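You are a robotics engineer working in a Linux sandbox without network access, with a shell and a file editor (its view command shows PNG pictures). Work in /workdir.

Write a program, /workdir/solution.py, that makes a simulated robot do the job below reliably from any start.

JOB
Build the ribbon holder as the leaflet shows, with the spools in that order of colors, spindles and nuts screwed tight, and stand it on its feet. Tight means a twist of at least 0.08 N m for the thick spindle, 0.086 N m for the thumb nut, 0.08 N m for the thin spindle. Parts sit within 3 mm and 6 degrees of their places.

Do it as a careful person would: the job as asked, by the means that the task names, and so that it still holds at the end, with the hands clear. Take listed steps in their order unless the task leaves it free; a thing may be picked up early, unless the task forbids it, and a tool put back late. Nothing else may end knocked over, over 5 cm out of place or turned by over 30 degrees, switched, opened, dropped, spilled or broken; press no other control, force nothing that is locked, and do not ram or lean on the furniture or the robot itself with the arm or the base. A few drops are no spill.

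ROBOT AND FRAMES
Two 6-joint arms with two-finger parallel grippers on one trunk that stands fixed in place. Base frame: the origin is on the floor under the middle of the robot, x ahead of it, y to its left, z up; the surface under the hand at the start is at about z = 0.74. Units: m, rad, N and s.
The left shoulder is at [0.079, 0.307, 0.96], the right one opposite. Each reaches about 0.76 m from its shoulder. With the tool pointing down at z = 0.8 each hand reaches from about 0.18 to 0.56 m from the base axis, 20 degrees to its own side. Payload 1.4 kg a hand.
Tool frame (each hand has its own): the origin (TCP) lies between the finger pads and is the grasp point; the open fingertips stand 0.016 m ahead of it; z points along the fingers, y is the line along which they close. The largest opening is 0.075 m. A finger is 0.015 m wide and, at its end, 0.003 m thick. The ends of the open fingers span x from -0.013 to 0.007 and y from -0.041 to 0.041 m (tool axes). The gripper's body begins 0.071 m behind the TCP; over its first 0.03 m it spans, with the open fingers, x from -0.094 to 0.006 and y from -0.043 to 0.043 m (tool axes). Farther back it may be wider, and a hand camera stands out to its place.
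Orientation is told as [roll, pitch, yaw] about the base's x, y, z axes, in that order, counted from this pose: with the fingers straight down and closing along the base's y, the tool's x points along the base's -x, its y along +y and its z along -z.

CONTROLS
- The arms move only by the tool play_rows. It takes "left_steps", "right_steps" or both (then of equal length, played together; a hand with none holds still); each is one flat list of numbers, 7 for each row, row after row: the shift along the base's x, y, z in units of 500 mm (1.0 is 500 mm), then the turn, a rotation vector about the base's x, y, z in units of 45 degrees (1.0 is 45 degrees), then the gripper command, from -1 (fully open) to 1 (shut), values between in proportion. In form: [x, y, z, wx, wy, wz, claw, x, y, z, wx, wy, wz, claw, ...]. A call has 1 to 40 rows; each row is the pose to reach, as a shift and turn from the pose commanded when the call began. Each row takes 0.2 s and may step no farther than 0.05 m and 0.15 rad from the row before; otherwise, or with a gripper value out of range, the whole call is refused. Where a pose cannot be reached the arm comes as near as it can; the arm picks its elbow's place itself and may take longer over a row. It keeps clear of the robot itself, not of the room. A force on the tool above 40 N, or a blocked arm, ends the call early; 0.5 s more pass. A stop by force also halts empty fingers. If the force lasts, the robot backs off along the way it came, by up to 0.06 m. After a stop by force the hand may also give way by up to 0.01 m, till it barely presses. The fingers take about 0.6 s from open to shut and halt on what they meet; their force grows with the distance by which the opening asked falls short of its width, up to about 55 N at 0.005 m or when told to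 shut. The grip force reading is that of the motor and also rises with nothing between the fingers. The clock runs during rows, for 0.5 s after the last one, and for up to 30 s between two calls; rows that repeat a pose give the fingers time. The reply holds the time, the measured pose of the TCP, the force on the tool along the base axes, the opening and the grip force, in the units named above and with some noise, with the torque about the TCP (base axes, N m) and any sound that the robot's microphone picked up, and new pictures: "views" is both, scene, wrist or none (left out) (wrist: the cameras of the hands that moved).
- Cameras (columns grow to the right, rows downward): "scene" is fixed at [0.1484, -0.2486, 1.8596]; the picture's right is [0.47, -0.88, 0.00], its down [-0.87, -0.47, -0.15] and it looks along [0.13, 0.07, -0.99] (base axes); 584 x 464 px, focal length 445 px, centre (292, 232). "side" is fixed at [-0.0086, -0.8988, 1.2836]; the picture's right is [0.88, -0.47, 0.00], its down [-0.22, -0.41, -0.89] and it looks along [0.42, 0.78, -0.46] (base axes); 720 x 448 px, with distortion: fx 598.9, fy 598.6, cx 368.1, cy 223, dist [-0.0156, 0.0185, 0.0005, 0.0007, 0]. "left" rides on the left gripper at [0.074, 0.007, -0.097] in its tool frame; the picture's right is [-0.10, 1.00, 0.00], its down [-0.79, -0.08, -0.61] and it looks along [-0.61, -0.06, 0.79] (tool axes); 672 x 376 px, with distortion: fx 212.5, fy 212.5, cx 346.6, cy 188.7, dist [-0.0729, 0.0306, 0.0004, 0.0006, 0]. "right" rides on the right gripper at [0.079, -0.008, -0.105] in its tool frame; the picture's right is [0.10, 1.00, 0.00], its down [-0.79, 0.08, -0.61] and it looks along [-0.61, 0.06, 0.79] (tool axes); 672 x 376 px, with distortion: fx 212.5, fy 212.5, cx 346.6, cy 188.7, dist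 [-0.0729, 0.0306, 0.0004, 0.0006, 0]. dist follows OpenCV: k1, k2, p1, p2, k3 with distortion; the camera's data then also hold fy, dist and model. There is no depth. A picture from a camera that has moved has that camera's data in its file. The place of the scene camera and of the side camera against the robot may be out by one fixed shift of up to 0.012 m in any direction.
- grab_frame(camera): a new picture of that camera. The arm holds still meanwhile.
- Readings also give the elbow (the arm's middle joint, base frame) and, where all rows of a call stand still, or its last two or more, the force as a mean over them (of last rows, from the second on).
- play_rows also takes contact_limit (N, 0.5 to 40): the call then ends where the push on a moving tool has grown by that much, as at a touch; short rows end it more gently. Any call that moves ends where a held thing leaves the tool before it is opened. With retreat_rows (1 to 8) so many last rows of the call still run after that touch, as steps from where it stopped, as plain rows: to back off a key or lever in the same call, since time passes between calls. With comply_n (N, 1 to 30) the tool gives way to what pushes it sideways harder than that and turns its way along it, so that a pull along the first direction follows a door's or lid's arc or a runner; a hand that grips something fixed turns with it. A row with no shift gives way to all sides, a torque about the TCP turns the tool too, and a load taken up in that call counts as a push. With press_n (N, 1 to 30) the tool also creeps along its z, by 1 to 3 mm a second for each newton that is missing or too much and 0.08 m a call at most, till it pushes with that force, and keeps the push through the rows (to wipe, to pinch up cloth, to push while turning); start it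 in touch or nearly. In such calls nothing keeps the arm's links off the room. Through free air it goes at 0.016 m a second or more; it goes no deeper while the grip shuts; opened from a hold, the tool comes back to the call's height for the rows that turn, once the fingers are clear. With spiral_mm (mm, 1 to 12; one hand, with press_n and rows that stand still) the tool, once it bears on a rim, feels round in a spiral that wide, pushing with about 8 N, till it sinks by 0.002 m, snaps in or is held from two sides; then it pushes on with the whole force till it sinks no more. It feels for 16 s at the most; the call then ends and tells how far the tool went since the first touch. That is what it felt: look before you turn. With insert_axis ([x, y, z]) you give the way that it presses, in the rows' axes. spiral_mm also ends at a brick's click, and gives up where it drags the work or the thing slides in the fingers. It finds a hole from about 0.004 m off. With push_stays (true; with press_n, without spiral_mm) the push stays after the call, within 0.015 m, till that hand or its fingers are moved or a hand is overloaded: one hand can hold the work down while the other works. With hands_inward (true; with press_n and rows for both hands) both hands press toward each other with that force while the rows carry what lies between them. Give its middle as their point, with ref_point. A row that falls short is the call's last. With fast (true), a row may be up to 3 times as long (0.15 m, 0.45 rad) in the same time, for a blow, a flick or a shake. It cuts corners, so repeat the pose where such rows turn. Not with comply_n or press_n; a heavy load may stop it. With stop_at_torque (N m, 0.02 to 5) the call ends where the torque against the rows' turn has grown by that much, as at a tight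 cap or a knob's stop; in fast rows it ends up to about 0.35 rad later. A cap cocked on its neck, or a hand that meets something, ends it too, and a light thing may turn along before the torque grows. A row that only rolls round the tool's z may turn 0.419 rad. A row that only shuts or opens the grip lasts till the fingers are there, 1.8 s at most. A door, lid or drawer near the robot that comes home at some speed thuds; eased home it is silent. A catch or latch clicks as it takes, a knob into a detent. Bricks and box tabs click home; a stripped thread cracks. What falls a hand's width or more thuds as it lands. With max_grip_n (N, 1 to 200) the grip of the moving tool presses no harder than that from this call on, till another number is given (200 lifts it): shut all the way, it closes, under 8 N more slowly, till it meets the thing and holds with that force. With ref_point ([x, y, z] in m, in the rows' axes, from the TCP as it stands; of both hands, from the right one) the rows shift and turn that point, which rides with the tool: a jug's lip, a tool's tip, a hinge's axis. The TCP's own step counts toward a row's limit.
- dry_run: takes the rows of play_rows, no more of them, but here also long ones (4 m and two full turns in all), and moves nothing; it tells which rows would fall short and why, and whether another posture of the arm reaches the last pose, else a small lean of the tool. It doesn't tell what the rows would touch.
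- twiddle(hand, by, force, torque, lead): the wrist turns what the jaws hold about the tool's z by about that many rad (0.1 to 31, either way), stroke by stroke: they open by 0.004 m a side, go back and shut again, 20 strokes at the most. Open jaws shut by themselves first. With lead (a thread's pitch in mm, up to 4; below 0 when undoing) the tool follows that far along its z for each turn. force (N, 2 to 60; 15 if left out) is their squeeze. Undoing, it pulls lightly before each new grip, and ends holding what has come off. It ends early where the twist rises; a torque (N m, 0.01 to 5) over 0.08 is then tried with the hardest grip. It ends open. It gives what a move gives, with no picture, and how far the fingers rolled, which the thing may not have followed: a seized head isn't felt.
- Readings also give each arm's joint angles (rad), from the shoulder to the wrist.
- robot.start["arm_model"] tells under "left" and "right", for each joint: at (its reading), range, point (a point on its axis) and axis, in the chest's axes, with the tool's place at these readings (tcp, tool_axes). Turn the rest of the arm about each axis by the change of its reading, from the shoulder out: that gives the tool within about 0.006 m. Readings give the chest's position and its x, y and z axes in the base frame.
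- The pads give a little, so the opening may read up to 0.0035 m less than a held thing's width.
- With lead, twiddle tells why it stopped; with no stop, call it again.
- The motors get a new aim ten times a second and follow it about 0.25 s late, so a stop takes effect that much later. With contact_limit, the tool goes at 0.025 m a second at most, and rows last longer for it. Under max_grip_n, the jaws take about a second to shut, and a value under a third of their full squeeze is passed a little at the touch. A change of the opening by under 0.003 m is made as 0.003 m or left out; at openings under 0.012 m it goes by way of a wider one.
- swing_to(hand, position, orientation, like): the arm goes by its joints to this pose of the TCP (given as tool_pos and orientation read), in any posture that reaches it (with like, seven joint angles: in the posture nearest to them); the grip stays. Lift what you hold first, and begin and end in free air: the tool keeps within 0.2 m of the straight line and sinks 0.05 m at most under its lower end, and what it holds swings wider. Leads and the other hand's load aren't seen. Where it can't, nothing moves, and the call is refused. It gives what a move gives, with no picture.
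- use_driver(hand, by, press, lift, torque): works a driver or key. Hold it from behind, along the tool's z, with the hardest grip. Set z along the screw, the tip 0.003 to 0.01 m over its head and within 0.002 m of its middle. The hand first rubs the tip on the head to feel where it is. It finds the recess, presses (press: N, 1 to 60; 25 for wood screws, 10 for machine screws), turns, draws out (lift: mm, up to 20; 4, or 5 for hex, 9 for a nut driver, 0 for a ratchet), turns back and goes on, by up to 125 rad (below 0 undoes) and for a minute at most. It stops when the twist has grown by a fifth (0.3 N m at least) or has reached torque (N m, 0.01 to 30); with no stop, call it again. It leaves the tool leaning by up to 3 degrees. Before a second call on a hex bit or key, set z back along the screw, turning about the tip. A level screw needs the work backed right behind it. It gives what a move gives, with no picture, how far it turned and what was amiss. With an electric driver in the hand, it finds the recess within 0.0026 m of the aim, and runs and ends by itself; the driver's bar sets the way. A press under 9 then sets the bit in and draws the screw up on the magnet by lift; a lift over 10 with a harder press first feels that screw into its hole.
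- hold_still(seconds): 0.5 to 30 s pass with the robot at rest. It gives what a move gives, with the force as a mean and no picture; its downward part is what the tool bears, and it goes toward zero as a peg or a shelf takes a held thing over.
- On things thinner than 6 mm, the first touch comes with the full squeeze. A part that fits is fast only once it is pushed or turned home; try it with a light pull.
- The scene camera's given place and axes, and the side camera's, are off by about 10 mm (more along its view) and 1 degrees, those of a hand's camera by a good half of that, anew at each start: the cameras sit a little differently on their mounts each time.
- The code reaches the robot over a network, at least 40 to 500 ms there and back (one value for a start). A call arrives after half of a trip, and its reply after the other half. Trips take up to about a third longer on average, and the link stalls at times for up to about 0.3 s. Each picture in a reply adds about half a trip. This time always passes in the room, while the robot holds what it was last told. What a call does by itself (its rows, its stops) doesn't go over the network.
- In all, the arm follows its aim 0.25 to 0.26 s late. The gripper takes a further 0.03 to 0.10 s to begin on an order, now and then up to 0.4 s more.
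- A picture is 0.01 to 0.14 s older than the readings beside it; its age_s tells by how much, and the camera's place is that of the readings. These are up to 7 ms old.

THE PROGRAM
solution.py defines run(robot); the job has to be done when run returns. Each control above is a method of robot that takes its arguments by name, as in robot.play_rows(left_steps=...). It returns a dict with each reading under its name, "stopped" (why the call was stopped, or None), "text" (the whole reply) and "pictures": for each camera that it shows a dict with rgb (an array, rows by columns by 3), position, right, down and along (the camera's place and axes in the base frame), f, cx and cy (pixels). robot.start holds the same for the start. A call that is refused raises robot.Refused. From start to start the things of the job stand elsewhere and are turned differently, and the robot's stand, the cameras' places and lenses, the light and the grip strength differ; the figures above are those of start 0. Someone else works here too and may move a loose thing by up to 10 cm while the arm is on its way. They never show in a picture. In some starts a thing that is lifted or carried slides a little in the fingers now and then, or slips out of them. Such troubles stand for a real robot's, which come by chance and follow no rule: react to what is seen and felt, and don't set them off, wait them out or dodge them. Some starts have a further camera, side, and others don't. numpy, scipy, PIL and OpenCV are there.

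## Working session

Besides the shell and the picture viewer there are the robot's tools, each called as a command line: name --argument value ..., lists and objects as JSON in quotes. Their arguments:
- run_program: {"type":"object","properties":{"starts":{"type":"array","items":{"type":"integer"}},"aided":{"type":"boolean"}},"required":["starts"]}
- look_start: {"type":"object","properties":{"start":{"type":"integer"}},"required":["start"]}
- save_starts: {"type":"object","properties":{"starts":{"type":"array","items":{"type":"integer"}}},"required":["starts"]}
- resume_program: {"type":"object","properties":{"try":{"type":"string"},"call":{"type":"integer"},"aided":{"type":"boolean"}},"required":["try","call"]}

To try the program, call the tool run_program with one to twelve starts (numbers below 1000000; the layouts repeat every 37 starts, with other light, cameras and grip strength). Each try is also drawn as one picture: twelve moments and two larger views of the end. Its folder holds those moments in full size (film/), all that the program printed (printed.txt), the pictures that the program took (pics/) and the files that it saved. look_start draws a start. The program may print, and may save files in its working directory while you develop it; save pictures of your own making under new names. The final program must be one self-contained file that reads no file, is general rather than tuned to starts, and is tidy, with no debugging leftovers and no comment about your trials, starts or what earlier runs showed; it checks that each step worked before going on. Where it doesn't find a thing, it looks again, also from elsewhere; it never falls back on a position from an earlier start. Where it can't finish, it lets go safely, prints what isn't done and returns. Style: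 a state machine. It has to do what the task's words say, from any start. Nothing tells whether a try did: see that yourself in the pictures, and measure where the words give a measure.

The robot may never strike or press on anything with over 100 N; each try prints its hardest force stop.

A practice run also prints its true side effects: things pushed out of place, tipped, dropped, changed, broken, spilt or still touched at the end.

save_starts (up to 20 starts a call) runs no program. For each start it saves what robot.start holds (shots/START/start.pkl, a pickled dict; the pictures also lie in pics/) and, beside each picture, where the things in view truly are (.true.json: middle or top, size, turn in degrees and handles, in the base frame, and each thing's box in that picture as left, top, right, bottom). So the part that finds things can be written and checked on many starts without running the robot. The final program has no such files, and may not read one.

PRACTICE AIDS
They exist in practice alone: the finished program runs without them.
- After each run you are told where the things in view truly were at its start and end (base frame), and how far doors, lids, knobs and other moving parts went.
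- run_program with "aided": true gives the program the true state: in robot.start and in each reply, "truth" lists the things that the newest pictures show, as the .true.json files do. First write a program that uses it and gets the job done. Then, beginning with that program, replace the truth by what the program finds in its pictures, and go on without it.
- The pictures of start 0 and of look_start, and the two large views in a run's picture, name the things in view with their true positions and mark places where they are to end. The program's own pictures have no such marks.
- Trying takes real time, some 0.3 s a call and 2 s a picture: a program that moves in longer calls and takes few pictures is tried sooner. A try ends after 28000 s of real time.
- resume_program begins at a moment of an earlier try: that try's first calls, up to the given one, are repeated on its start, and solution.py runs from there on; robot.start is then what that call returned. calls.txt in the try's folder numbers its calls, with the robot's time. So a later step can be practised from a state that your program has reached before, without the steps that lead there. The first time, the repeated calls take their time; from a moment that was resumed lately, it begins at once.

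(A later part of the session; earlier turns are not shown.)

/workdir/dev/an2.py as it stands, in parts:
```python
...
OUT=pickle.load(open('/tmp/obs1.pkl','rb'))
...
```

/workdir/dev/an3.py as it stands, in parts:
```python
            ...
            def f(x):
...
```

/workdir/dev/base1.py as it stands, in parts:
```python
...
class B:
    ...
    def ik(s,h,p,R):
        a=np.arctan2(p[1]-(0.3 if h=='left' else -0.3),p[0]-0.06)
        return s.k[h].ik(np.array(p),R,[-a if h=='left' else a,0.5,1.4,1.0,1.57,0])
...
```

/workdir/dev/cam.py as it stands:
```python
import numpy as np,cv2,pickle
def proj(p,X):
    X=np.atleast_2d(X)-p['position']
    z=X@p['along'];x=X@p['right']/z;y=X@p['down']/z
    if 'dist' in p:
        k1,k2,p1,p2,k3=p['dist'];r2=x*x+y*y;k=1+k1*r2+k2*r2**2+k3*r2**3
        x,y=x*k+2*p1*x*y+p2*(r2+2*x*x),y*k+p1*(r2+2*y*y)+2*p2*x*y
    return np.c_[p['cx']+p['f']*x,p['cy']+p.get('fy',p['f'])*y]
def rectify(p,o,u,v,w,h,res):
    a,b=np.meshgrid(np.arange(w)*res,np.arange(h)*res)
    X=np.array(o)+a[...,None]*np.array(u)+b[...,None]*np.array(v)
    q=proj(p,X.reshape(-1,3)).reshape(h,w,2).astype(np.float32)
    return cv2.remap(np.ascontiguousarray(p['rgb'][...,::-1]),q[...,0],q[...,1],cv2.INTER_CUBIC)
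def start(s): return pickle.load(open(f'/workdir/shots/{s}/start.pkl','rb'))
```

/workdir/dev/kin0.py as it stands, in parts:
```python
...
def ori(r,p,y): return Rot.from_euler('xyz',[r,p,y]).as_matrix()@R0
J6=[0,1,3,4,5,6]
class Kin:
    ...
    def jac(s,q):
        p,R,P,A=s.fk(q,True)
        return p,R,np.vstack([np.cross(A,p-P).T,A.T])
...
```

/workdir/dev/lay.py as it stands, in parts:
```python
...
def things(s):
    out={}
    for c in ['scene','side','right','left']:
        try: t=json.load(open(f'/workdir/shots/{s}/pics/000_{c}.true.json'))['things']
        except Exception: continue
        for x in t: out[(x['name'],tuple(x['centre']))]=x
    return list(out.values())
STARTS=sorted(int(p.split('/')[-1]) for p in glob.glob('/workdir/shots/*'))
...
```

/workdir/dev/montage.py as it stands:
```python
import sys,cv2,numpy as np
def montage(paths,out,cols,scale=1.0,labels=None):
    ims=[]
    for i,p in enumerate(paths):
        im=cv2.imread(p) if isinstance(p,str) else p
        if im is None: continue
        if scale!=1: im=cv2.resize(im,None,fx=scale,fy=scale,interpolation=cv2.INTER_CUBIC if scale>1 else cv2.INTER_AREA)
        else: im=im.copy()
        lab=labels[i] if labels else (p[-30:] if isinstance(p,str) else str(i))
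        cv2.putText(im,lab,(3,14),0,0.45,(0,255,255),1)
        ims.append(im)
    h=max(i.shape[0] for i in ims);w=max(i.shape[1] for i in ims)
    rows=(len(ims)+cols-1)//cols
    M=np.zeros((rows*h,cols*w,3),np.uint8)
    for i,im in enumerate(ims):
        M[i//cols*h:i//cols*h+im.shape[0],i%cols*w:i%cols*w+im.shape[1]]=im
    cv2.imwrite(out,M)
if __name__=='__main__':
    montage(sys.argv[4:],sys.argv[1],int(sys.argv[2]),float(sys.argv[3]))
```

View /tmp/m.png

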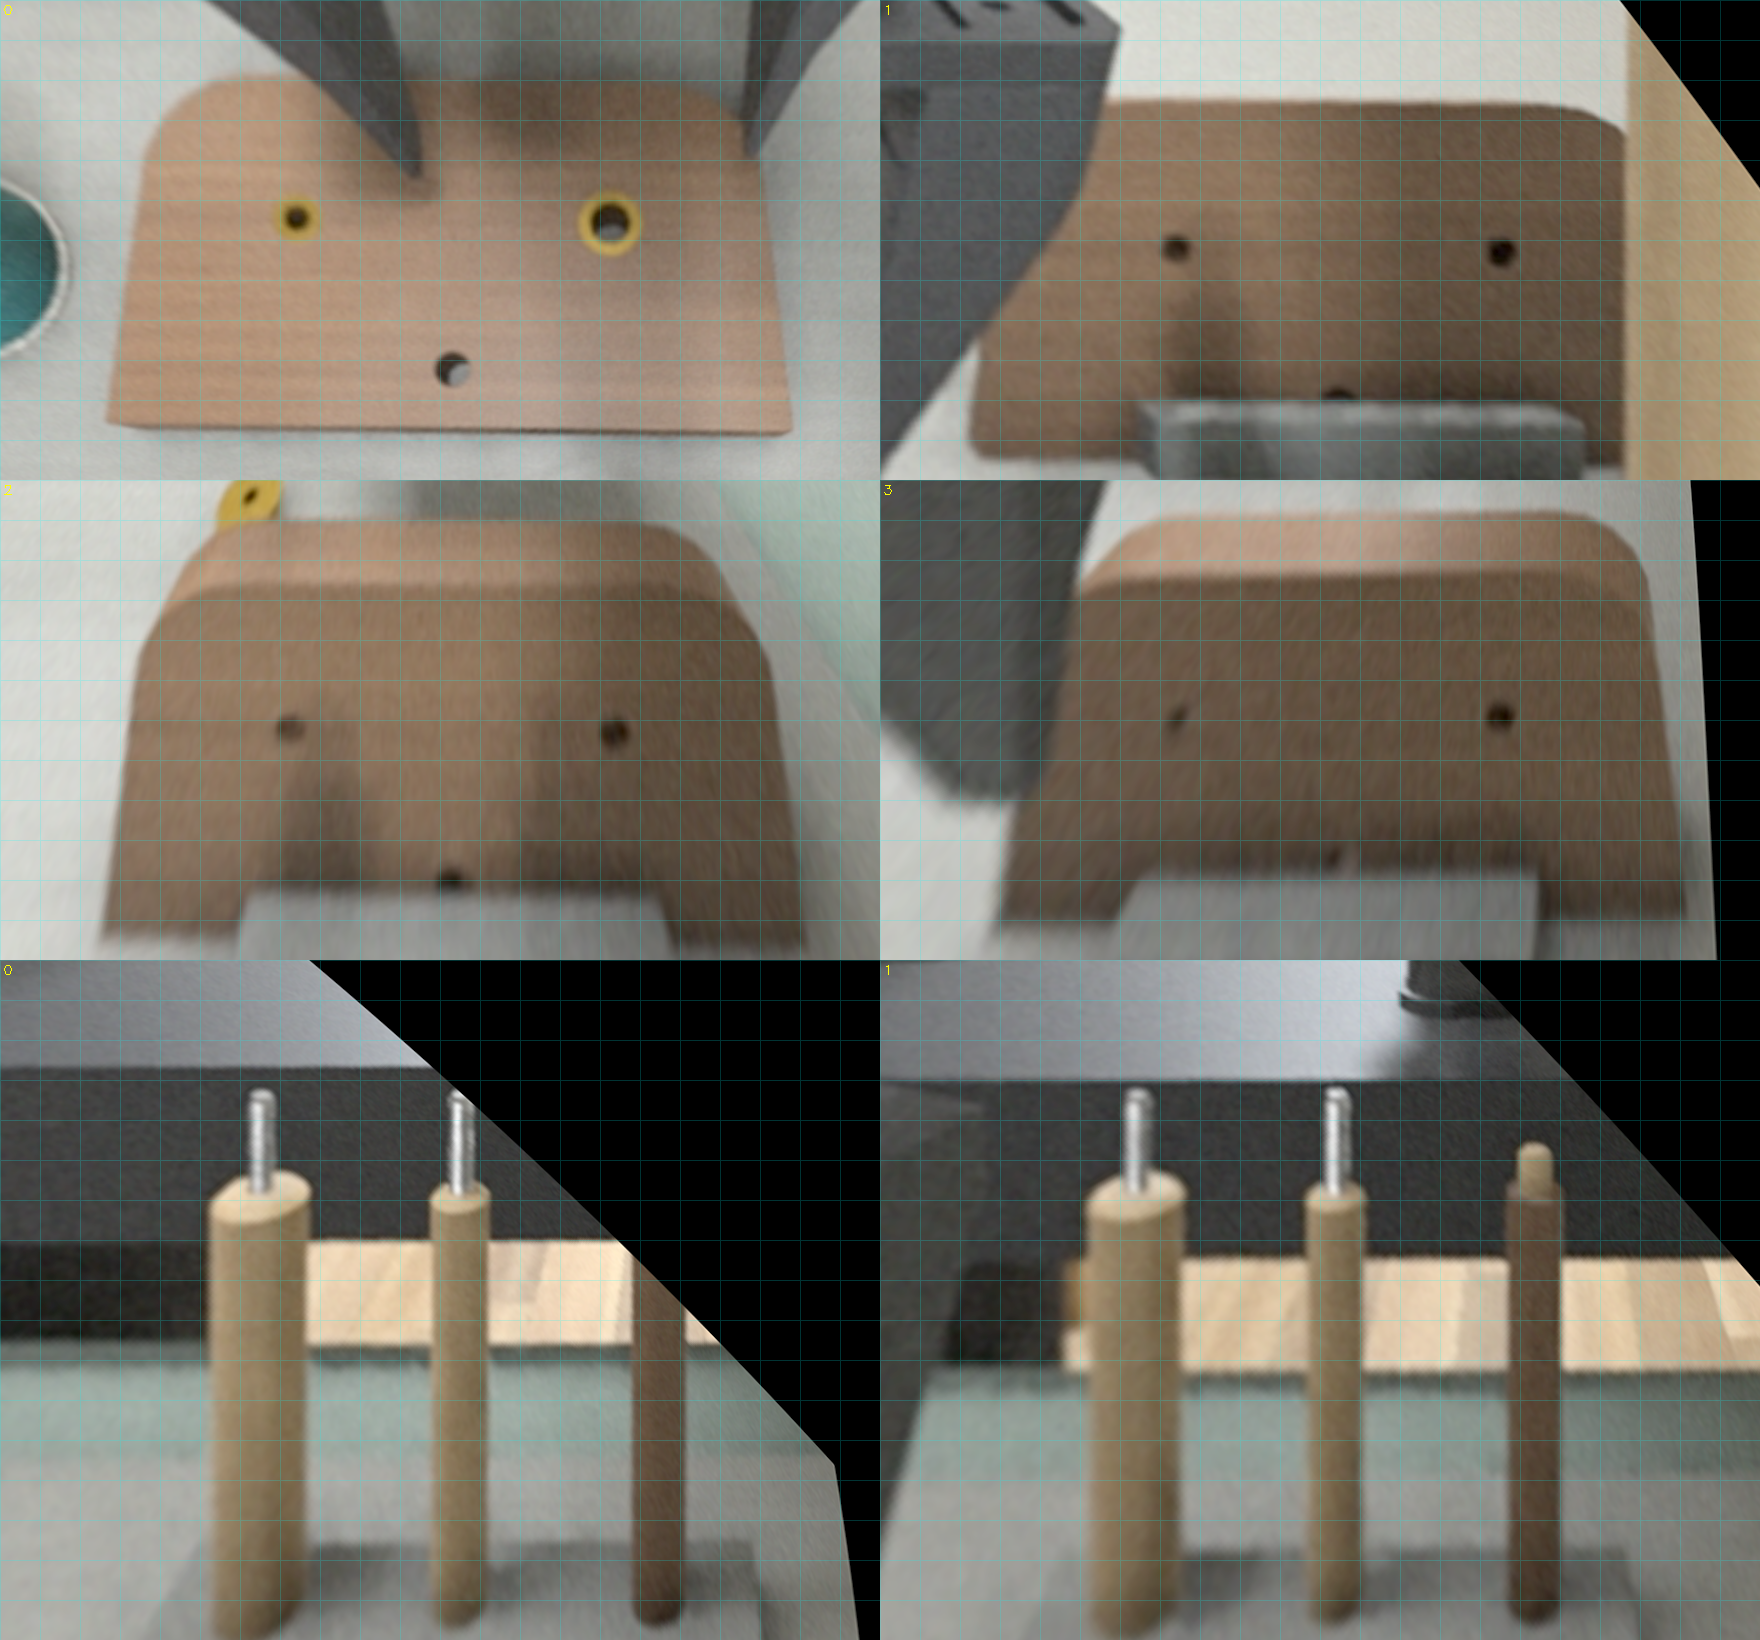

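```bash
cd /workdir/dev; cat > an6.py <<'E'
from an3 import *
for s in [0,5,7,21]:
    L=pickle.load(open(f'../runs/004_start{s}/log.pkl','rb'))
    for h in ['right']:
        k=Kin(L[0][2],h);T=[];D=[]
        for n,a,r,q in L[1:]:
            if h+'_steps' in a and len(a[h+'_steps'])>14:
                m=k.ik(np.array(r[h+'_tool_pos']),ori(*r[h+'_orientation']),np.array(r[h+'_joint angles'])[J6])[0];J=k.jac(m)[2]
                T.append(J.T@np.r_[r[h+'_wrist_force'],r[h+'_moment']]);D.append(q[h]-m)
        T=np.array(T);D=np.array(D)
        print(s,h,'K',np.array([np.polyfit(D[:,j],T[:,j],1)[0] for j in range(6)]),'corr',np.array([np.corrcoef(D[:,j],T[:,j])[0,1] for j in range(6)]),'band',np.percentile(abs(D),70,axis=0)*1000)
    for j in range(8):
        F=[f for o in OUT[s][0] for f in o['o'] if f['j']==j and np.linalg.norm(f['c'])<0.35]
        if F: print('   ',OUT[s][1][j]['name'][:6],np.median([f['col']/f['wh'] for f in F],0),np.std([f['col']/f['wh'] for f in F],0),np.median([f['wh']/f['wh'].mean() for f in F],0)) if s in(0,21) else 0
E
python3 an6.py
```

```text
0 right K [ -7.48  10.2  -58.6   28.45  -1.35  -2.24] corr [-0.12  0.36 -0.82  0.49 -0.17 -0.3 ] band [ 5.72 21.96 18.41 17.81 15.46 15.82]
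    broad  [0.76 0.31 0.31] [0.02 0.04 0.03] [1.04 1.   0.96]
    broad  [1.   0.91 0.39] [0.01 0.02 0.04] [1.02 1.03 0.94]
    broad  [0.35 0.59 0.4 ] [0.03 0.02 0.03] [1.01 1.03 0.96]
    narrow [1.02 0.75 0.91] [0.02 0.03 0.02] [1.02 1.   0.98]
    narrow [0.28 0.67 0.73] [0.04 0.02 0.02] [0.98 1.03 0.99]
    narrow [0.29 0.43 0.76] [0.03 0.02 0.01] [1.   1.   1.01]
    narrow [0.5  0.38 0.7 ] [0.02 0.03 0.02] [1.02 1.   0.99]
5 right K [ -9.79  18.37 -68.04  32.37  -2.02  -2.76] corr [-0.13  0.64 -0.78  0.47 -0.15 -0.32] band [ 6.33 24.35 16.44 18.46 13.28 17.61]
7 right K [  3.12  12.82 -63.54  33.23  -2.18  -1.56] corr [ 0.03  0.52 -0.89  0.53 -0.32 -0.2 ] band [ 3.69 27.4  18.25 18.77 17.23 20.94]
21 right K [-12.18  12.36 -52.68  17.7   -2.54  -0.65] corr [-0.14  0.45 -0.72  0.3  -0.22 -0.08] band [ 5.99 27.87 16.95 19.31 14.28 18.99]
    broad  [0.75 0.28 0.28] [0.02 0.02 0.02] [1.13 0.98 0.89]
    broad  [1.01 0.9  0.35] [0.02 0.03 0.05] [1.14 1.02 0.83]
    broad  [0.33 0.58 0.38] [0.02 0.02 0.02] [1.07 1.02 0.91]
    narrow [1.   0.72 0.88] [0.01 0.02 0.02] [1.09 0.97 0.93]
    narrow [0.94 0.56 0.29] [0.01 0.03 0.03] [1.12 0.99 0.89]
    narrow [0.29 0.65 0.7 ] [0.02 0.02 0.02] [1.02 1.02 0.96]
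    narrow [0.48 0.35 0.67] [0.02 0.03 0.02] [1.07 1.   0.93]
```

```bash
cd /workdir && ls && ls dev runs && cat dev/kin0.py && cat dev/base1.py && cat dev/ring0.py
```

```text
dev
pics
runs
shots
solution.py
start0
dev:
an1.py
an2.py
an3.py
an4.py
an5.py
an6.py
base0.py
base1.py
cam.py
e1.py
e2.py
e3.py
e4.py
e5.py
kin0.py
lay.py
montage.py
ring0.py

runs:
003_start0
004_start0
004_start21
004_start5
004_start7
005_start21
006_start21
006_start5
007_start7
import numpy as np
from scipy.spatial.transform import Rotation as Rot
def rv(v):
    a=np.linalg.norm(v)
    if a<1e-12: return np.eye(3)
    k=np.asarray(v)/a;K=np.array([[0,-k[2],k[1]],[k[2],0,-k[0]],[-k[1],k[0],0]])
    return np.eye(3)+np.sin(a)*K+(1-np.cos(a))*K@K
def lg(R): return Rot.from_matrix(R).as_rotvec()
R0=np.diag([-1.,1,-1])
def ori(r,p,y): return Rot.from_euler('xyz',[r,p,y]).as_matrix()@R0
J6=[0,1,3,4,5,6]
class Kin:
    def __init__(s,start,h):
        m=start['arm_model'][h]
        s.q0=np.array(m['at'])[J6];s.lim=np.array(m['range'])[J6]
        c=np.array([0,0,0.96])
        s.pt=np.array(m['point'])[J6]+c;s.ax=np.array(m['axis'])[J6];s.ax/=np.linalg.norm(s.ax,axis=1)[:,None]
        s.p0=np.array(m['tcp'])+c;s.R0=Rot.from_matrix(np.array(m['tool_axes']).T).as_matrix()
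    def fk(s,q,full=False):
        R=np.eye(3);t=np.zeros(3);P=[];A=[]
        for i in range(6):
            P.append(R@s.pt[i]+t);A.append(R@s.ax[i])
            r=rv(s.ax[i]*(q[i]-s.q0[i]));t=t+R@(s.pt[i]-r@s.pt[i]);R=R@r
        p=R@s.p0+t;Rt=R@s.R0
        if full: return p,Rt,np.array(P),np.array(A)
        return p,Rt
    def jac(s,q):
        p,R,P,A=s.fk(q,True)
        return p,R,np.vstack([np.cross(A,p-P).T,A.T])
    def ik(s,p,R,q):
        q=np.array(q,float)
        for i in range(60):
            pp,RR,J=s.jac(q);e=np.r_[p-pp,0.2*lg(R@RR.T)];J[3:]*=0.2
            if np.linalg.norm(e)<1e-5: return q,True
            d=np.linalg.solve(J.T@J+1e-5*np.eye(6),J.T@e);d*=min(1,0.4/np.abs(d).max())
            q=np.clip(q+d,s.lim[:,0]+0.03,s.lim[:,1]-0.03)
        return q,False
import numpy as np, cv2, pickle, time, os, sys
LOG=[]
def proj(p,X):
    X=np.atleast_2d(X)-p['position']
    z=X@p['along'];x=X@p['right']/z;y=X@p['down']/z
    return np.c_[p['cx']+p['f']*x,p['cy']+p['f']*y],z
class B:
    def __init__(s,robot):
        s.r=robot; s.last=robot.start; s.grip={'left':-1,'right':-1}
        st=robot.start if 'arm_model' in robot.start else pickle.load(open('/workdir/shots/0/start.pkl','rb'))
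        s.k={h:Kin(st,h) for h in s.grip}
        s.q={h:s.qm(h) for h in s.grip}
        LOG.append(('start',{},robot.start,None))
    def qm(s,h):
        return s.k[h].ik(*s.pose(h),np.array(s.last[h+'_joint angles'])[J6])[0]
    def pose(s,h): return np.array(s.last[h+'_tool_pos']),ori(*s.last[h+'_orientation'])
    def call(s,name,**k):
        t=time.time(); r=getattr(s.r,name)(**k)
        LOG.append((name,k,r,dict(s.q)))
        if 'left_tool_pos' in r: s.last=r
        s.dt=time.time()-t
        if 'out of reach' in r['text'] or r['stopped']: print('!!',name,r['stopped'],[l for l in r['text'].split('\n') if 'reach' in l])
        return r
    def rowsq(s,h,qs):
        p0,R0_=s.k[h].fk(s.q[h]);out=[]
        for q in qs:
            p,R=s.k[h].fk(q);out+=list((p-p0)/0.5)+list(lg(R@R0_.T)/(np.pi/4))+[s.grip[h]]
        return [float(x) for x in out]
    def playq(s,h,qs,**k):
        rows=s.rowsq(h,qs);s.q[h]=np.array(qs[-1])
        return s.call('play_rows',**{h+'_steps':rows},**k)
    def goq(s,h,q,hold=0,**k):
        for n in range(1,80):
            qs=[s.q[h]+(q-s.q[h])*i/n for i in range(n+1)];P=[s.k[h].fk(x) for x in qs]
            if all(np.linalg.norm(a[0]-b[0])<0.045 and np.linalg.norm(lg(a[1]@b[1].T))<0.14 for a,b in zip(P,P[1:])): break
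        qs=qs[1:]+[q]*hold
        if len(qs)>40: s.playq(h,qs[:30]);qs=qs[30:]
        return s.playq(h,qs,**k)
    def go(s,h,p,R,step=0.04,hold=0,**k):
        p0,R0_=s.k[h].fk(s.q[h]);dp=np.array(p)-p0;dr=lg(R@R0_.T)
        n=max(1,int(np.ceil(max(np.linalg.norm(dp)/step,np.linalg.norm(dr)/0.14))));qs=[];q=s.q[h]
        for i in range(1,n+1):
            q,ok=s.k[h].ik(p0+dp*i/n,rv(dr*i/n)@R0_,q);qs.append(q)
            if not ok: raise Exception('unreachable %s %s'%(p,q))
        return s.playq(h,qs+[q]*hold,**k)
    def ik(s,h,p,R):
        a=np.arctan2(p[1]-(0.3 if h=='left' else -0.3),p[0]-0.06)
        return s.k[h].ik(np.array(p),R,[-a if h=='left' else a,0.5,1.4,1.0,1.57,0])
    def err(s,h):
        p,R=s.pose(h);pc,Rc=s.k[h].fk(s.q[h])
        return np.round((p-pc)*1000,1),np.round(np.degrees(lg(R@Rc.T)),2)
def save(): pickle.dump(LOG,open('log.pkl','wb'))
np.set_printoptions(suppress=True,linewidth=200)
import numpy as np,cv2
from kin0 import *
from scipy.ndimage import map_coordinates,gaussian_filter1d
from scipy.optimize import least_squares
def pcam(p,X):
    z=np.maximum(X[...,2],1e-3);x=X[...,0]/z;y=X[...,1]/z
    k1,k2,p1,p2,k3=p['dist'];r2=x*x+y*y;k=1+k1*r2+k2*r2**2
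    x,y=x*k+2*p1*x*y+p2*(r2+2*x*x),y*k+p1*(r2+2*y*y)+2*p2*x*y
    return np.stack([p['cx']+p['f']*x,p['cy']+p['fy']*y],-1)
def camR(p): return Rot.from_matrix(np.array([p['right'],p['down'],p['along']]).T).as_matrix()
def samp(im,u): return cv2.remap(im,u[...,0].astype(np.float32),u[...,1].astype(np.float32),cv2.INTER_CUBIC,borderMode=cv2.BORDER_CONSTANT,borderValue=0)
DIM={'broad':(0.012,0.0165,0.025,0.028),'narrow':(0.008,0.0125,0.022,0.025)}
def basis(n):
    a=np.cross(n,[0.3,0.9,0.1]);a/=np.linalg.norm(a);return a,np.cross(n,a)
def coarse(p,c,n,kind,rng=0.035):
    a,b=basis(n);res=0.001;g=np.arange(-rng-0.032,rng+0.032,res);A,Bq=np.meshgrid(g,g)
    im=samp(p['rgb'].astype(np.float32),pcam(p,c+A[...,None]*a+Bq[...,None]*b))
    W=np.log(im.min(2).clip(0)+15)
    best=(-1,)
    for s in (0.85,0.92,1,1.08,1.16):
        h,ri,ro,R=np.array(DIM[kind])*s/res
        g2=np.arange(-32,33);r=np.hypot(*np.meshgrid(g2,g2))
        T=cv2.GaussianBlur((((r>h)&(r<ri))|((r>ro)&(r<R))).astype(np.float32),(0,0),1.2);M=((r>h+1)&(r<R-1)).astype(np.float32)
        m=np.nan_to_num(cv2.matchTemplate(W,T,cv2.TM_CCOEFF_NORMED,mask=M),posinf=0,neginf=0);m[m>1]=0
        _,v,_,l=cv2.minMaxLoc(m)
        if v>best[0]: best=(v,(c+g[l[0]+32]*a+g[l[1]+32]*b)/s)
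    return best
def fit_ring(p,c,n,kind,N=32):
    im=cv2.GaussianBlur(p['rgb'].astype(np.float32),(0,0),0.6)
    h,ri,ro,R=DIM[kind];ang=np.arange(N)*2*np.pi/N;n0=n
    for it,L in enumerate((0.003,0.002,0.002)):
        a,b=basis(n);D=np.cos(ang)[:,None]*a+np.sin(ang)[:,None]*b;Tn=np.cross(n,D)
        col=np.median(samp(im,pcam(p,(c+D*(ri+ro)/2)[None]))[0],0);wh=np.median(samp(im,pcam(p,(c+D*(ri+h)/2)[None]))[0],0)
        w=(wh-col)/(np.sum((wh-col)**2)+1e-6)
        rr=np.r_[np.full(N,ri),np.full(N,ro)];sg=np.r_[-np.ones(N),np.ones(N)];D2=np.r_[D,D];t=np.linspace(-L,L,21)
        u=pcam(p,c+(rr[:,None]+t)[...,None]*D2[:,None]);v=samp(im,u)@w
        g=gaussian_filter1d(np.gradient(v,axis=1),1.5,axis=1,mode='nearest')*sg[:,None]
        k=g.argmax(1);kk=k.clip(1,19);i=np.arange(2*N);g0,g1,g2=g[i,kk-1],g[i,kk],g[i,kk+1]
        tt=t[kk]+(t[1]-t[0])*np.clip(0.5*(g0-g2)/(g0-2*g1+g2-1e-9),-1,1)
        ok=(k==kk)&(g1>0.4*np.median(g1))&(u[:,10,0]>3)&(u[:,10,0]<668)&(u[:,10,1]>3)&(u[:,10,1]<372)
        X=c+(rr+tt)[:,None]*D2;U=pcam(p,X);tg=pcam(p,X+1e-4*np.r_[Tn,Tn])-U;nr=np.c_[tg[:,1],-tg[:,0]];nr/=np.linalg.norm(nr,axis=1)[:,None]
        if ok.sum()<20: return None
        def f(x):
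            Rr=rv(x[3]*a+x[4]*b)
            return np.r_[np.sum((pcam(p,c+x[:3]+((rr+sg*x[5])[:,None]*D2)@Rr.T)-U)*nr,1)[ok],np.cross(Rr@n,n0)*2]
        s=least_squares(f,np.zeros(6),x_scale=[.001,.001,.001,.05,.05,.001],loss='soft_l1',f_scale=0.2,max_nfev=12)
        c=c+s.x[:3];n=rv(s.x[3]*a+s.x[4]*b)@n
    r=s.fun[:-3]
    return dict(c=c,n=n,rms=np.sqrt(np.mean(r**2)),frac=(np.abs(r)<0.5).sum()/(2*N),col=col,wh=wh,bias=s.x[5])
```

View /workdir/start0/pics/000_scene.png

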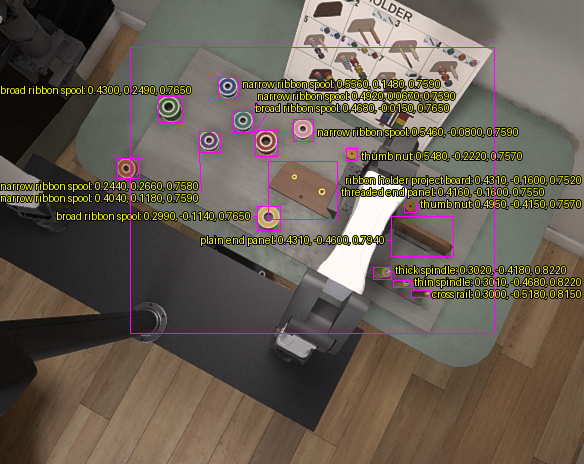

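View /workdir/start0/pics/000_side.png

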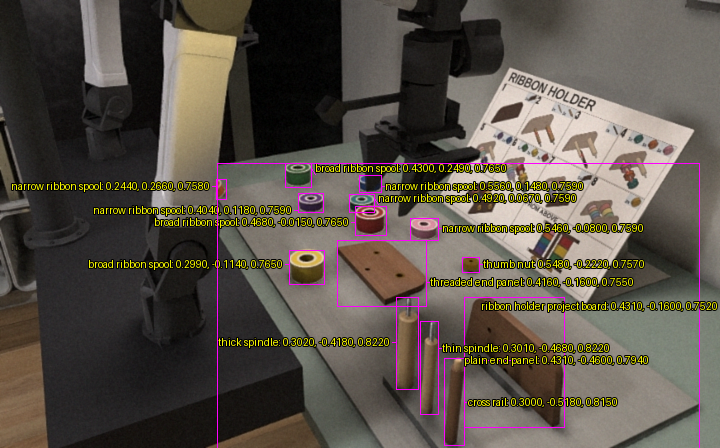

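```bash
cd /workdir/dev && cat lay.py && cat an6.py | head -90 && python3 -c "
import pickle,numpy as np
np.set_printoptions(suppress=True,precision=4,linewidth=200)
s=pickle.load(open('../shots/0/start.pkl','rb'))
for h in ('left','right'):
    m=s['arm_model'][h]
    for k in m: print(h,k,np.array(m[k]).tolist())
p=s['pictures']['right'];print({k:v for k,v in p.items() if k!='rgb'})
"
```

```text
import json,glob,pickle,numpy as np
def things(s):
    out={}
    for c in ['scene','side','right','left']:
        try: t=json.load(open(f'/workdir/shots/{s}/pics/000_{c}.true.json'))['things']
        except Exception: continue
        for x in t: out[(x['name'],tuple(x['centre']))]=x
    return list(out.values())
STARTS=sorted(int(p.split('/')[-1]) for p in glob.glob('/workdir/shots/*'))
if __name__=='__main__':
  for s in STARTS:
    T=things(s); st=pickle.load(open(f'/workdir/shots/{s}/start.pkl','rb'))
    g=lambda n:[t for t in T if t['name']==n]
    def f(n):
        a=g(n); return (a[0]['centre'],a[0]['yaw']) if a else None
    print(s,len(T),'side' in st['pictures'],f('ribbon holder project board'),f('threaded end panel'),f('plain end panel'),f('thick spindle'), st['chest position'])
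from an3 import *
for s in [0,5,7,21]:
    L=pickle.load(open(f'../runs/004_start{s}/log.pkl','rb'))
    for h in ['right']:
        k=Kin(L[0][2],h);T=[];D=[]
        for n,a,r,q in L[1:]:
            if h+'_steps' in a and len(a[h+'_steps'])>14:
                m=k.ik(np.array(r[h+'_tool_pos']),ori(*r[h+'_orientation']),np.array(r[h+'_joint angles'])[J6])[0];J=k.jac(m)[2]
                T.append(J.T@np.r_[r[h+'_wrist_force'],r[h+'_moment']]);D.append(q[h]-m)
        T=np.array(T);D=np.array(D)
        print(s,h,'K',np.array([np.polyfit(D[:,j],T[:,j],1)[0] for j in range(6)]),'corr',np.array([np.corrcoef(D[:,j],T[:,j])[0,1] for j in range(6)]),'band',np.percentile(abs(D),70,axis=0)*1000)
    for j in range(8):
        F=[f for o in OUT[s][0] for f in o['o'] if f['j']==j and np.linalg.norm(f['c'])<0.35]
        if F: print('   ',OUT[s][1][j]['name'][:6],np.median([f['col']/f['wh'] for f in F],0),np.std([f['col']/f['wh'] for f in F],0),np.median([f['wh']/f['wh'].mean() for f in F],0)) if s in(0,21) else 0
left at [-0.33982, 0.11694, 0.0, 1.68512, 1.35612, 1.57882, -0.33039]
left range [[-2.58309, 3.01942], [-1.53589, 2.05949], [0.0, 0.0], [0.03491, 3.05433], [-1.53589, 1.53589], [0.03491, 3.10669], [-2.05949, 2.05949]]
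left point [[0.06, 0.3, -0.0409], [0.0789, 0.3066, 0.0], [0.0789, 0.3066, 0.0], [0.1079, 0.3169, 0.2622], [0.3457, 0.401, 0.2644], [0.3818, 0.4138, 0.1898], [0.3439, 0.4007, 0.1551]]
left axis [[0.0, 0.0, -1.0], [-0.3334, 0.9428, 0.0], [0.0, 0.0, 0.0], [-0.3334, 0.9428, 0.0], [-0.3334, 0.9428, 0.0], [0.9427, 0.3333, -0.0166], [0.0183, -0.002, 0.9998]]
left slides [False, False, False, False, False, False, False]
left tcp [0.2975, 0.4005, 0.025]
left tool_axes [[-0.9998, -0.0095, 0.0183], [-0.0094, 1.0, 0.0022], [-0.0183, 0.002, -0.9998]]
right at [0.01326, 0.20124, 0.0, 1.66295, 1.27915, 1.55963, 0.011]
right range [[-2.58309, 3.01942], [-1.53589, 2.05949], [0.0, 0.0], [0.03491, 3.05433], [-1.53589, 1.53589], [0.03491, 3.10669], [-2.05949, 2.05949]]
right point [[0.06, -0.3, -0.0409], [0.08, -0.2997, 0.0], [0.08, -0.2997, 0.0], [0.1327, -0.299, 0.2587], [0.3846, -0.2957, 0.2453], [0.424, -0.2952, 0.1712], [0.3844, -0.2953, 0.136]]
right axis [[0.0, 0.0, 1.0], [-0.0133, 0.9999, 0.0], [0.0, 0.0, 0.0], [-0.0133, 0.9999, 0.0], [-0.0133, 0.9999, 0.0], [-0.9999, -0.0133, 0.0017], [-0.0018, 0.0111, -0.9999]]
right slides [False, False, False, False, False, False, False]
right tcp [0.3402, -0.2939, 0.0051]
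right tool_axes [[-1.0, -0.0022, 0.0018], [-0.0022, 0.9999, 0.0111], [-0.0018, 0.0111, -0.9999]]
{'position': array([ 0.2611, -0.3031,  1.0695]), 'right': array([-0.1007,  0.9949,  0.0111]), 'down': array([0.7869, 0.0728, 0.6127]), 'along': array([ 0.6087,  0.0705, -0.7902]), 'f': 212.5, 'cx': 346.6, 'cy': 188.7, 'fy': 212.5, 'dist': array([-0.0729,  0.0306,  0.0004,  0.0006,  0.    ]), 'model': 'radial', 'age_s': 0.05}
```

```bash
cd /workdir/dev && cat an5.py && sed -n 1,80p an4.py && python3 -c "
from lay import *
for s in STARTS:
    T=things(s)
    g=lambda n:[t for t in T if t['name']==n]
    b=g('ribbon holder project board')[0]
    print(s,b['centre'][:2],b['yaw'],[t['centre'][:2] for t in g('thumb nut')])
"
```

```text
from an3 import *
from montage import montage
from cam import rectify
CAL=pickle.load(open('/tmp/cal1.pkl','rb'))
L=pickle.load(open('../runs/007_start7/log.pkl','rb'));h='right';k=Kin(L[0][2],h);c=CAL[7,h];P=c['x'][:30].reshape(-1,6)
def pic(i):
    r=L[i][2];q=k.ik(np.array(r[h+'_tool_pos']),ori(*r[h+'_orientation']),np.array(r[h+'_joint angles'])[J6])[0];G=grav(k,q)
    p,R=k.fk(q+np.radians(P[0]+P[2]*G+P[3]*np.tanh(G/0.1)));RC=R@c['Rc']
    d=dict(r['pictures'][h]);d.update(position=p+R@c['tc'],right=RC[:,0],down=RC[:,1],along=RC[:,2]);return d
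def grid(im,step):
    im=(255*(im/255.)**0.7).astype(np.uint8);o=im.copy()
    for x in range(0,im.shape[1],step): cv2.line(o,(x,0),(x,im.shape[0]),(255,255,0))
    for y in range(0,im.shape[0],step): cv2.line(o,(0,y),(im.shape[1],y),(255,255,0))
    return cv2.addWeighted(im,0.8,o,0.2,0)
if __name__=='__main__':
  ims=[grid(rectify(pic(5),[0.379+0.06,0.034+0.11,0.761],[0,-1,0],[-1,0,0],880,480,0.00025),40)]
  for i in (9,21): ims.append(grid(rectify(pic(i),[0.392,-0.267+0.11,0.859],[0,-1,0],[0,0,-1],880,480,0.00025),40))
  ims.append(grid(rectify(pic(25),[0.404,-0.267+0.11,0.859],[0,-1,0],[0,0,-1],880,480,0.00025),40))
  for i in (25,27): ims.append(grid(rectify(pic(i),[0.268,-0.276+0.11,0.92],[0,-1,0],[0,0,-1],880,680,0.00025),40))
  montage(ims[:4],'/tmp/a.png',2);montage(ims[4:],'/tmp/b.png',2)
  cv2.imwrite('/tmp/m.png',np.vstack([cv2.imread('/tmp/a.png'),cv2.imread('/tmp/b.png')]))
from an3 import *
from montage import montage
CAL={}
ims=[]
for s in OUT:
    L=pickle.load(open(f'../runs/004_start{s}/log.pkl','rb'))
    for h in ['left','right']:
        k,O,tc,Rc,C=prep(s,h)
        Q=np.array([o['q'] for o in O]);G=np.array([o['g'] for o in O]);D=np.array([o['dir'] for o in O])
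        I=np.array([i for i,o in enumerate(O) for f in o['o']]);Jx=np.array([f['j'] for o in O for f in o['o']]);M=np.array([f['c'] for o in O for f in o['o']]);d=np.linalg.norm(M,axis=1)
        def cams(x):
            P=x[:30].reshape(-1,6)
            p,R=fkv(k,Q+np.radians(P[0]+P[2]*G+P[3]*np.tanh(G/0.1)+P[4]*D))
            return p+R@(tc+P[1,:3]*1e-3),R@Rc@rv(np.radians(P[1,3:]))
        def f(x):
            pc,RC=cams(x);CC=C+x[30:].reshape(8,3)*1e-3
            X=np.einsum('nji,nj->ni',RC[I],CC[Jx]-pc[I]);dx=np.linalg.norm(X,axis=1)
            r=np.c_[np.cross(X/dx[:,None],M/d[:,None])*212,(dx/d-0.99)*10]
            pr=np.ones((5,6))*0.1;pr[3]=0.5;pr[2]=1
            return np.r_[r.ravel(),x[:30]*pr.ravel(),x[30:]*1]
        x,r,sd=gn(f,np.zeros(54),54)
        pc,RC=cams(x);CAL[s,h]=dict(li=[o['li'] for o in O],pc=pc,RC=RC,tc=tc+x[6:9]*1e-3,Rc=Rc@rv(np.radians(x[9:12])),x=x)
        A=np.array([L[o['li']][2]['pictures'][h]['rgb'] for o in O],np.float32)
        m=np.log(A.mean(3)+10).mean(0);CAL[s,h]['mean']=m
        im=np.clip((m-3)*120,0,255).astype(np.uint8)[130:300,200:480];im=cv2.cvtColor(cv2.resize(im,None,fx=2,fy=2,interpolation=cv2.INTER_CUBIC),8)
        p=O[0]['p']
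        for sy in(-1,1):
            for X in [(0.007,0.0375*sy,0.016),(-0.013,0.0375*sy,0.016),(0.007,0.041*sy,0.016),(0,0.0375*sy,0),(0.006,0.0375*sy,-0.071)]:
                u=(pcam(p,(np.array(X)-CAL[s,h]['tc'])@CAL[s,h]['Rc'])-[200,130]+0.25)*2;cv2.circle(im,tuple(np.round(u).astype(int)),2,(0,0,255),-1)
        ims.append(im);print(s,h,CAL[s,h]['tc']*1000,x[:6],x[9:12])
pickle.dump(CAL,open('/tmp/cal1.pkl','wb'))
montage(ims,'/tmp/m.png',3)
0 [0.431, -0.16] -91.0 [[0.548, -0.222], [0.495, -0.415]]
1 [0.546, -0.114] -90.0 [[0.464, -0.306], [0.672, -0.141]]
2 [0.5, 0.01] -90.0 [[0.447, -0.22], [0.345, 0.014]]
3 [0.495, 0.088] -91.0 [[0.422, -0.228], [0.291, -0.237]]
4 [0.423, 0.037] -86.0 [[0.294, 0.103], [0.235, -0.16]]
5 [0.439, 0.035] -91.0 [[0.574, 0.031], [0.505, -0.043]]
6 [0.439, -0.028] -91.0 [[0.544, 0.001], [0.493, -0.266]]
7 [0.394, 0.033] -90.0 [[0.241, -0.097], [0.469, -0.174]]
8 [0.552, 0.068] -91.0 [[0.469, -0.379], [0.336, -0.052]]
9 [0.503, 0.026] -90.0 [[0.293, 0.149], [0.424, -0.363]]
10 [0.522, -0.117] -91.0 [[0.369, -0.548], [0.59, -0.457]]
11 [0.432, -0.192] -88.0 [[0.415, -0.545], [0.286, -0.355]]
12 [0.499, -0.071] -91.0 [[0.496, -0.192], [0.576, -0.093]]
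13 [0.484, 0.077] -91.0 [[0.583, -0.007], [0.427, 0.212]]
14 [0.533, 0.046] -88.0 [[0.56, -0.126], [0.64, 0.172]]Traceback (most recent call last):
  File "<string>", line 6, in <module>
    b=g('ribbon holder project board')[0]
      ~~~~~~~~~~~~~~~~~~~~~~~~~~~~~~~~^^^
IndexError: list index out of range
```

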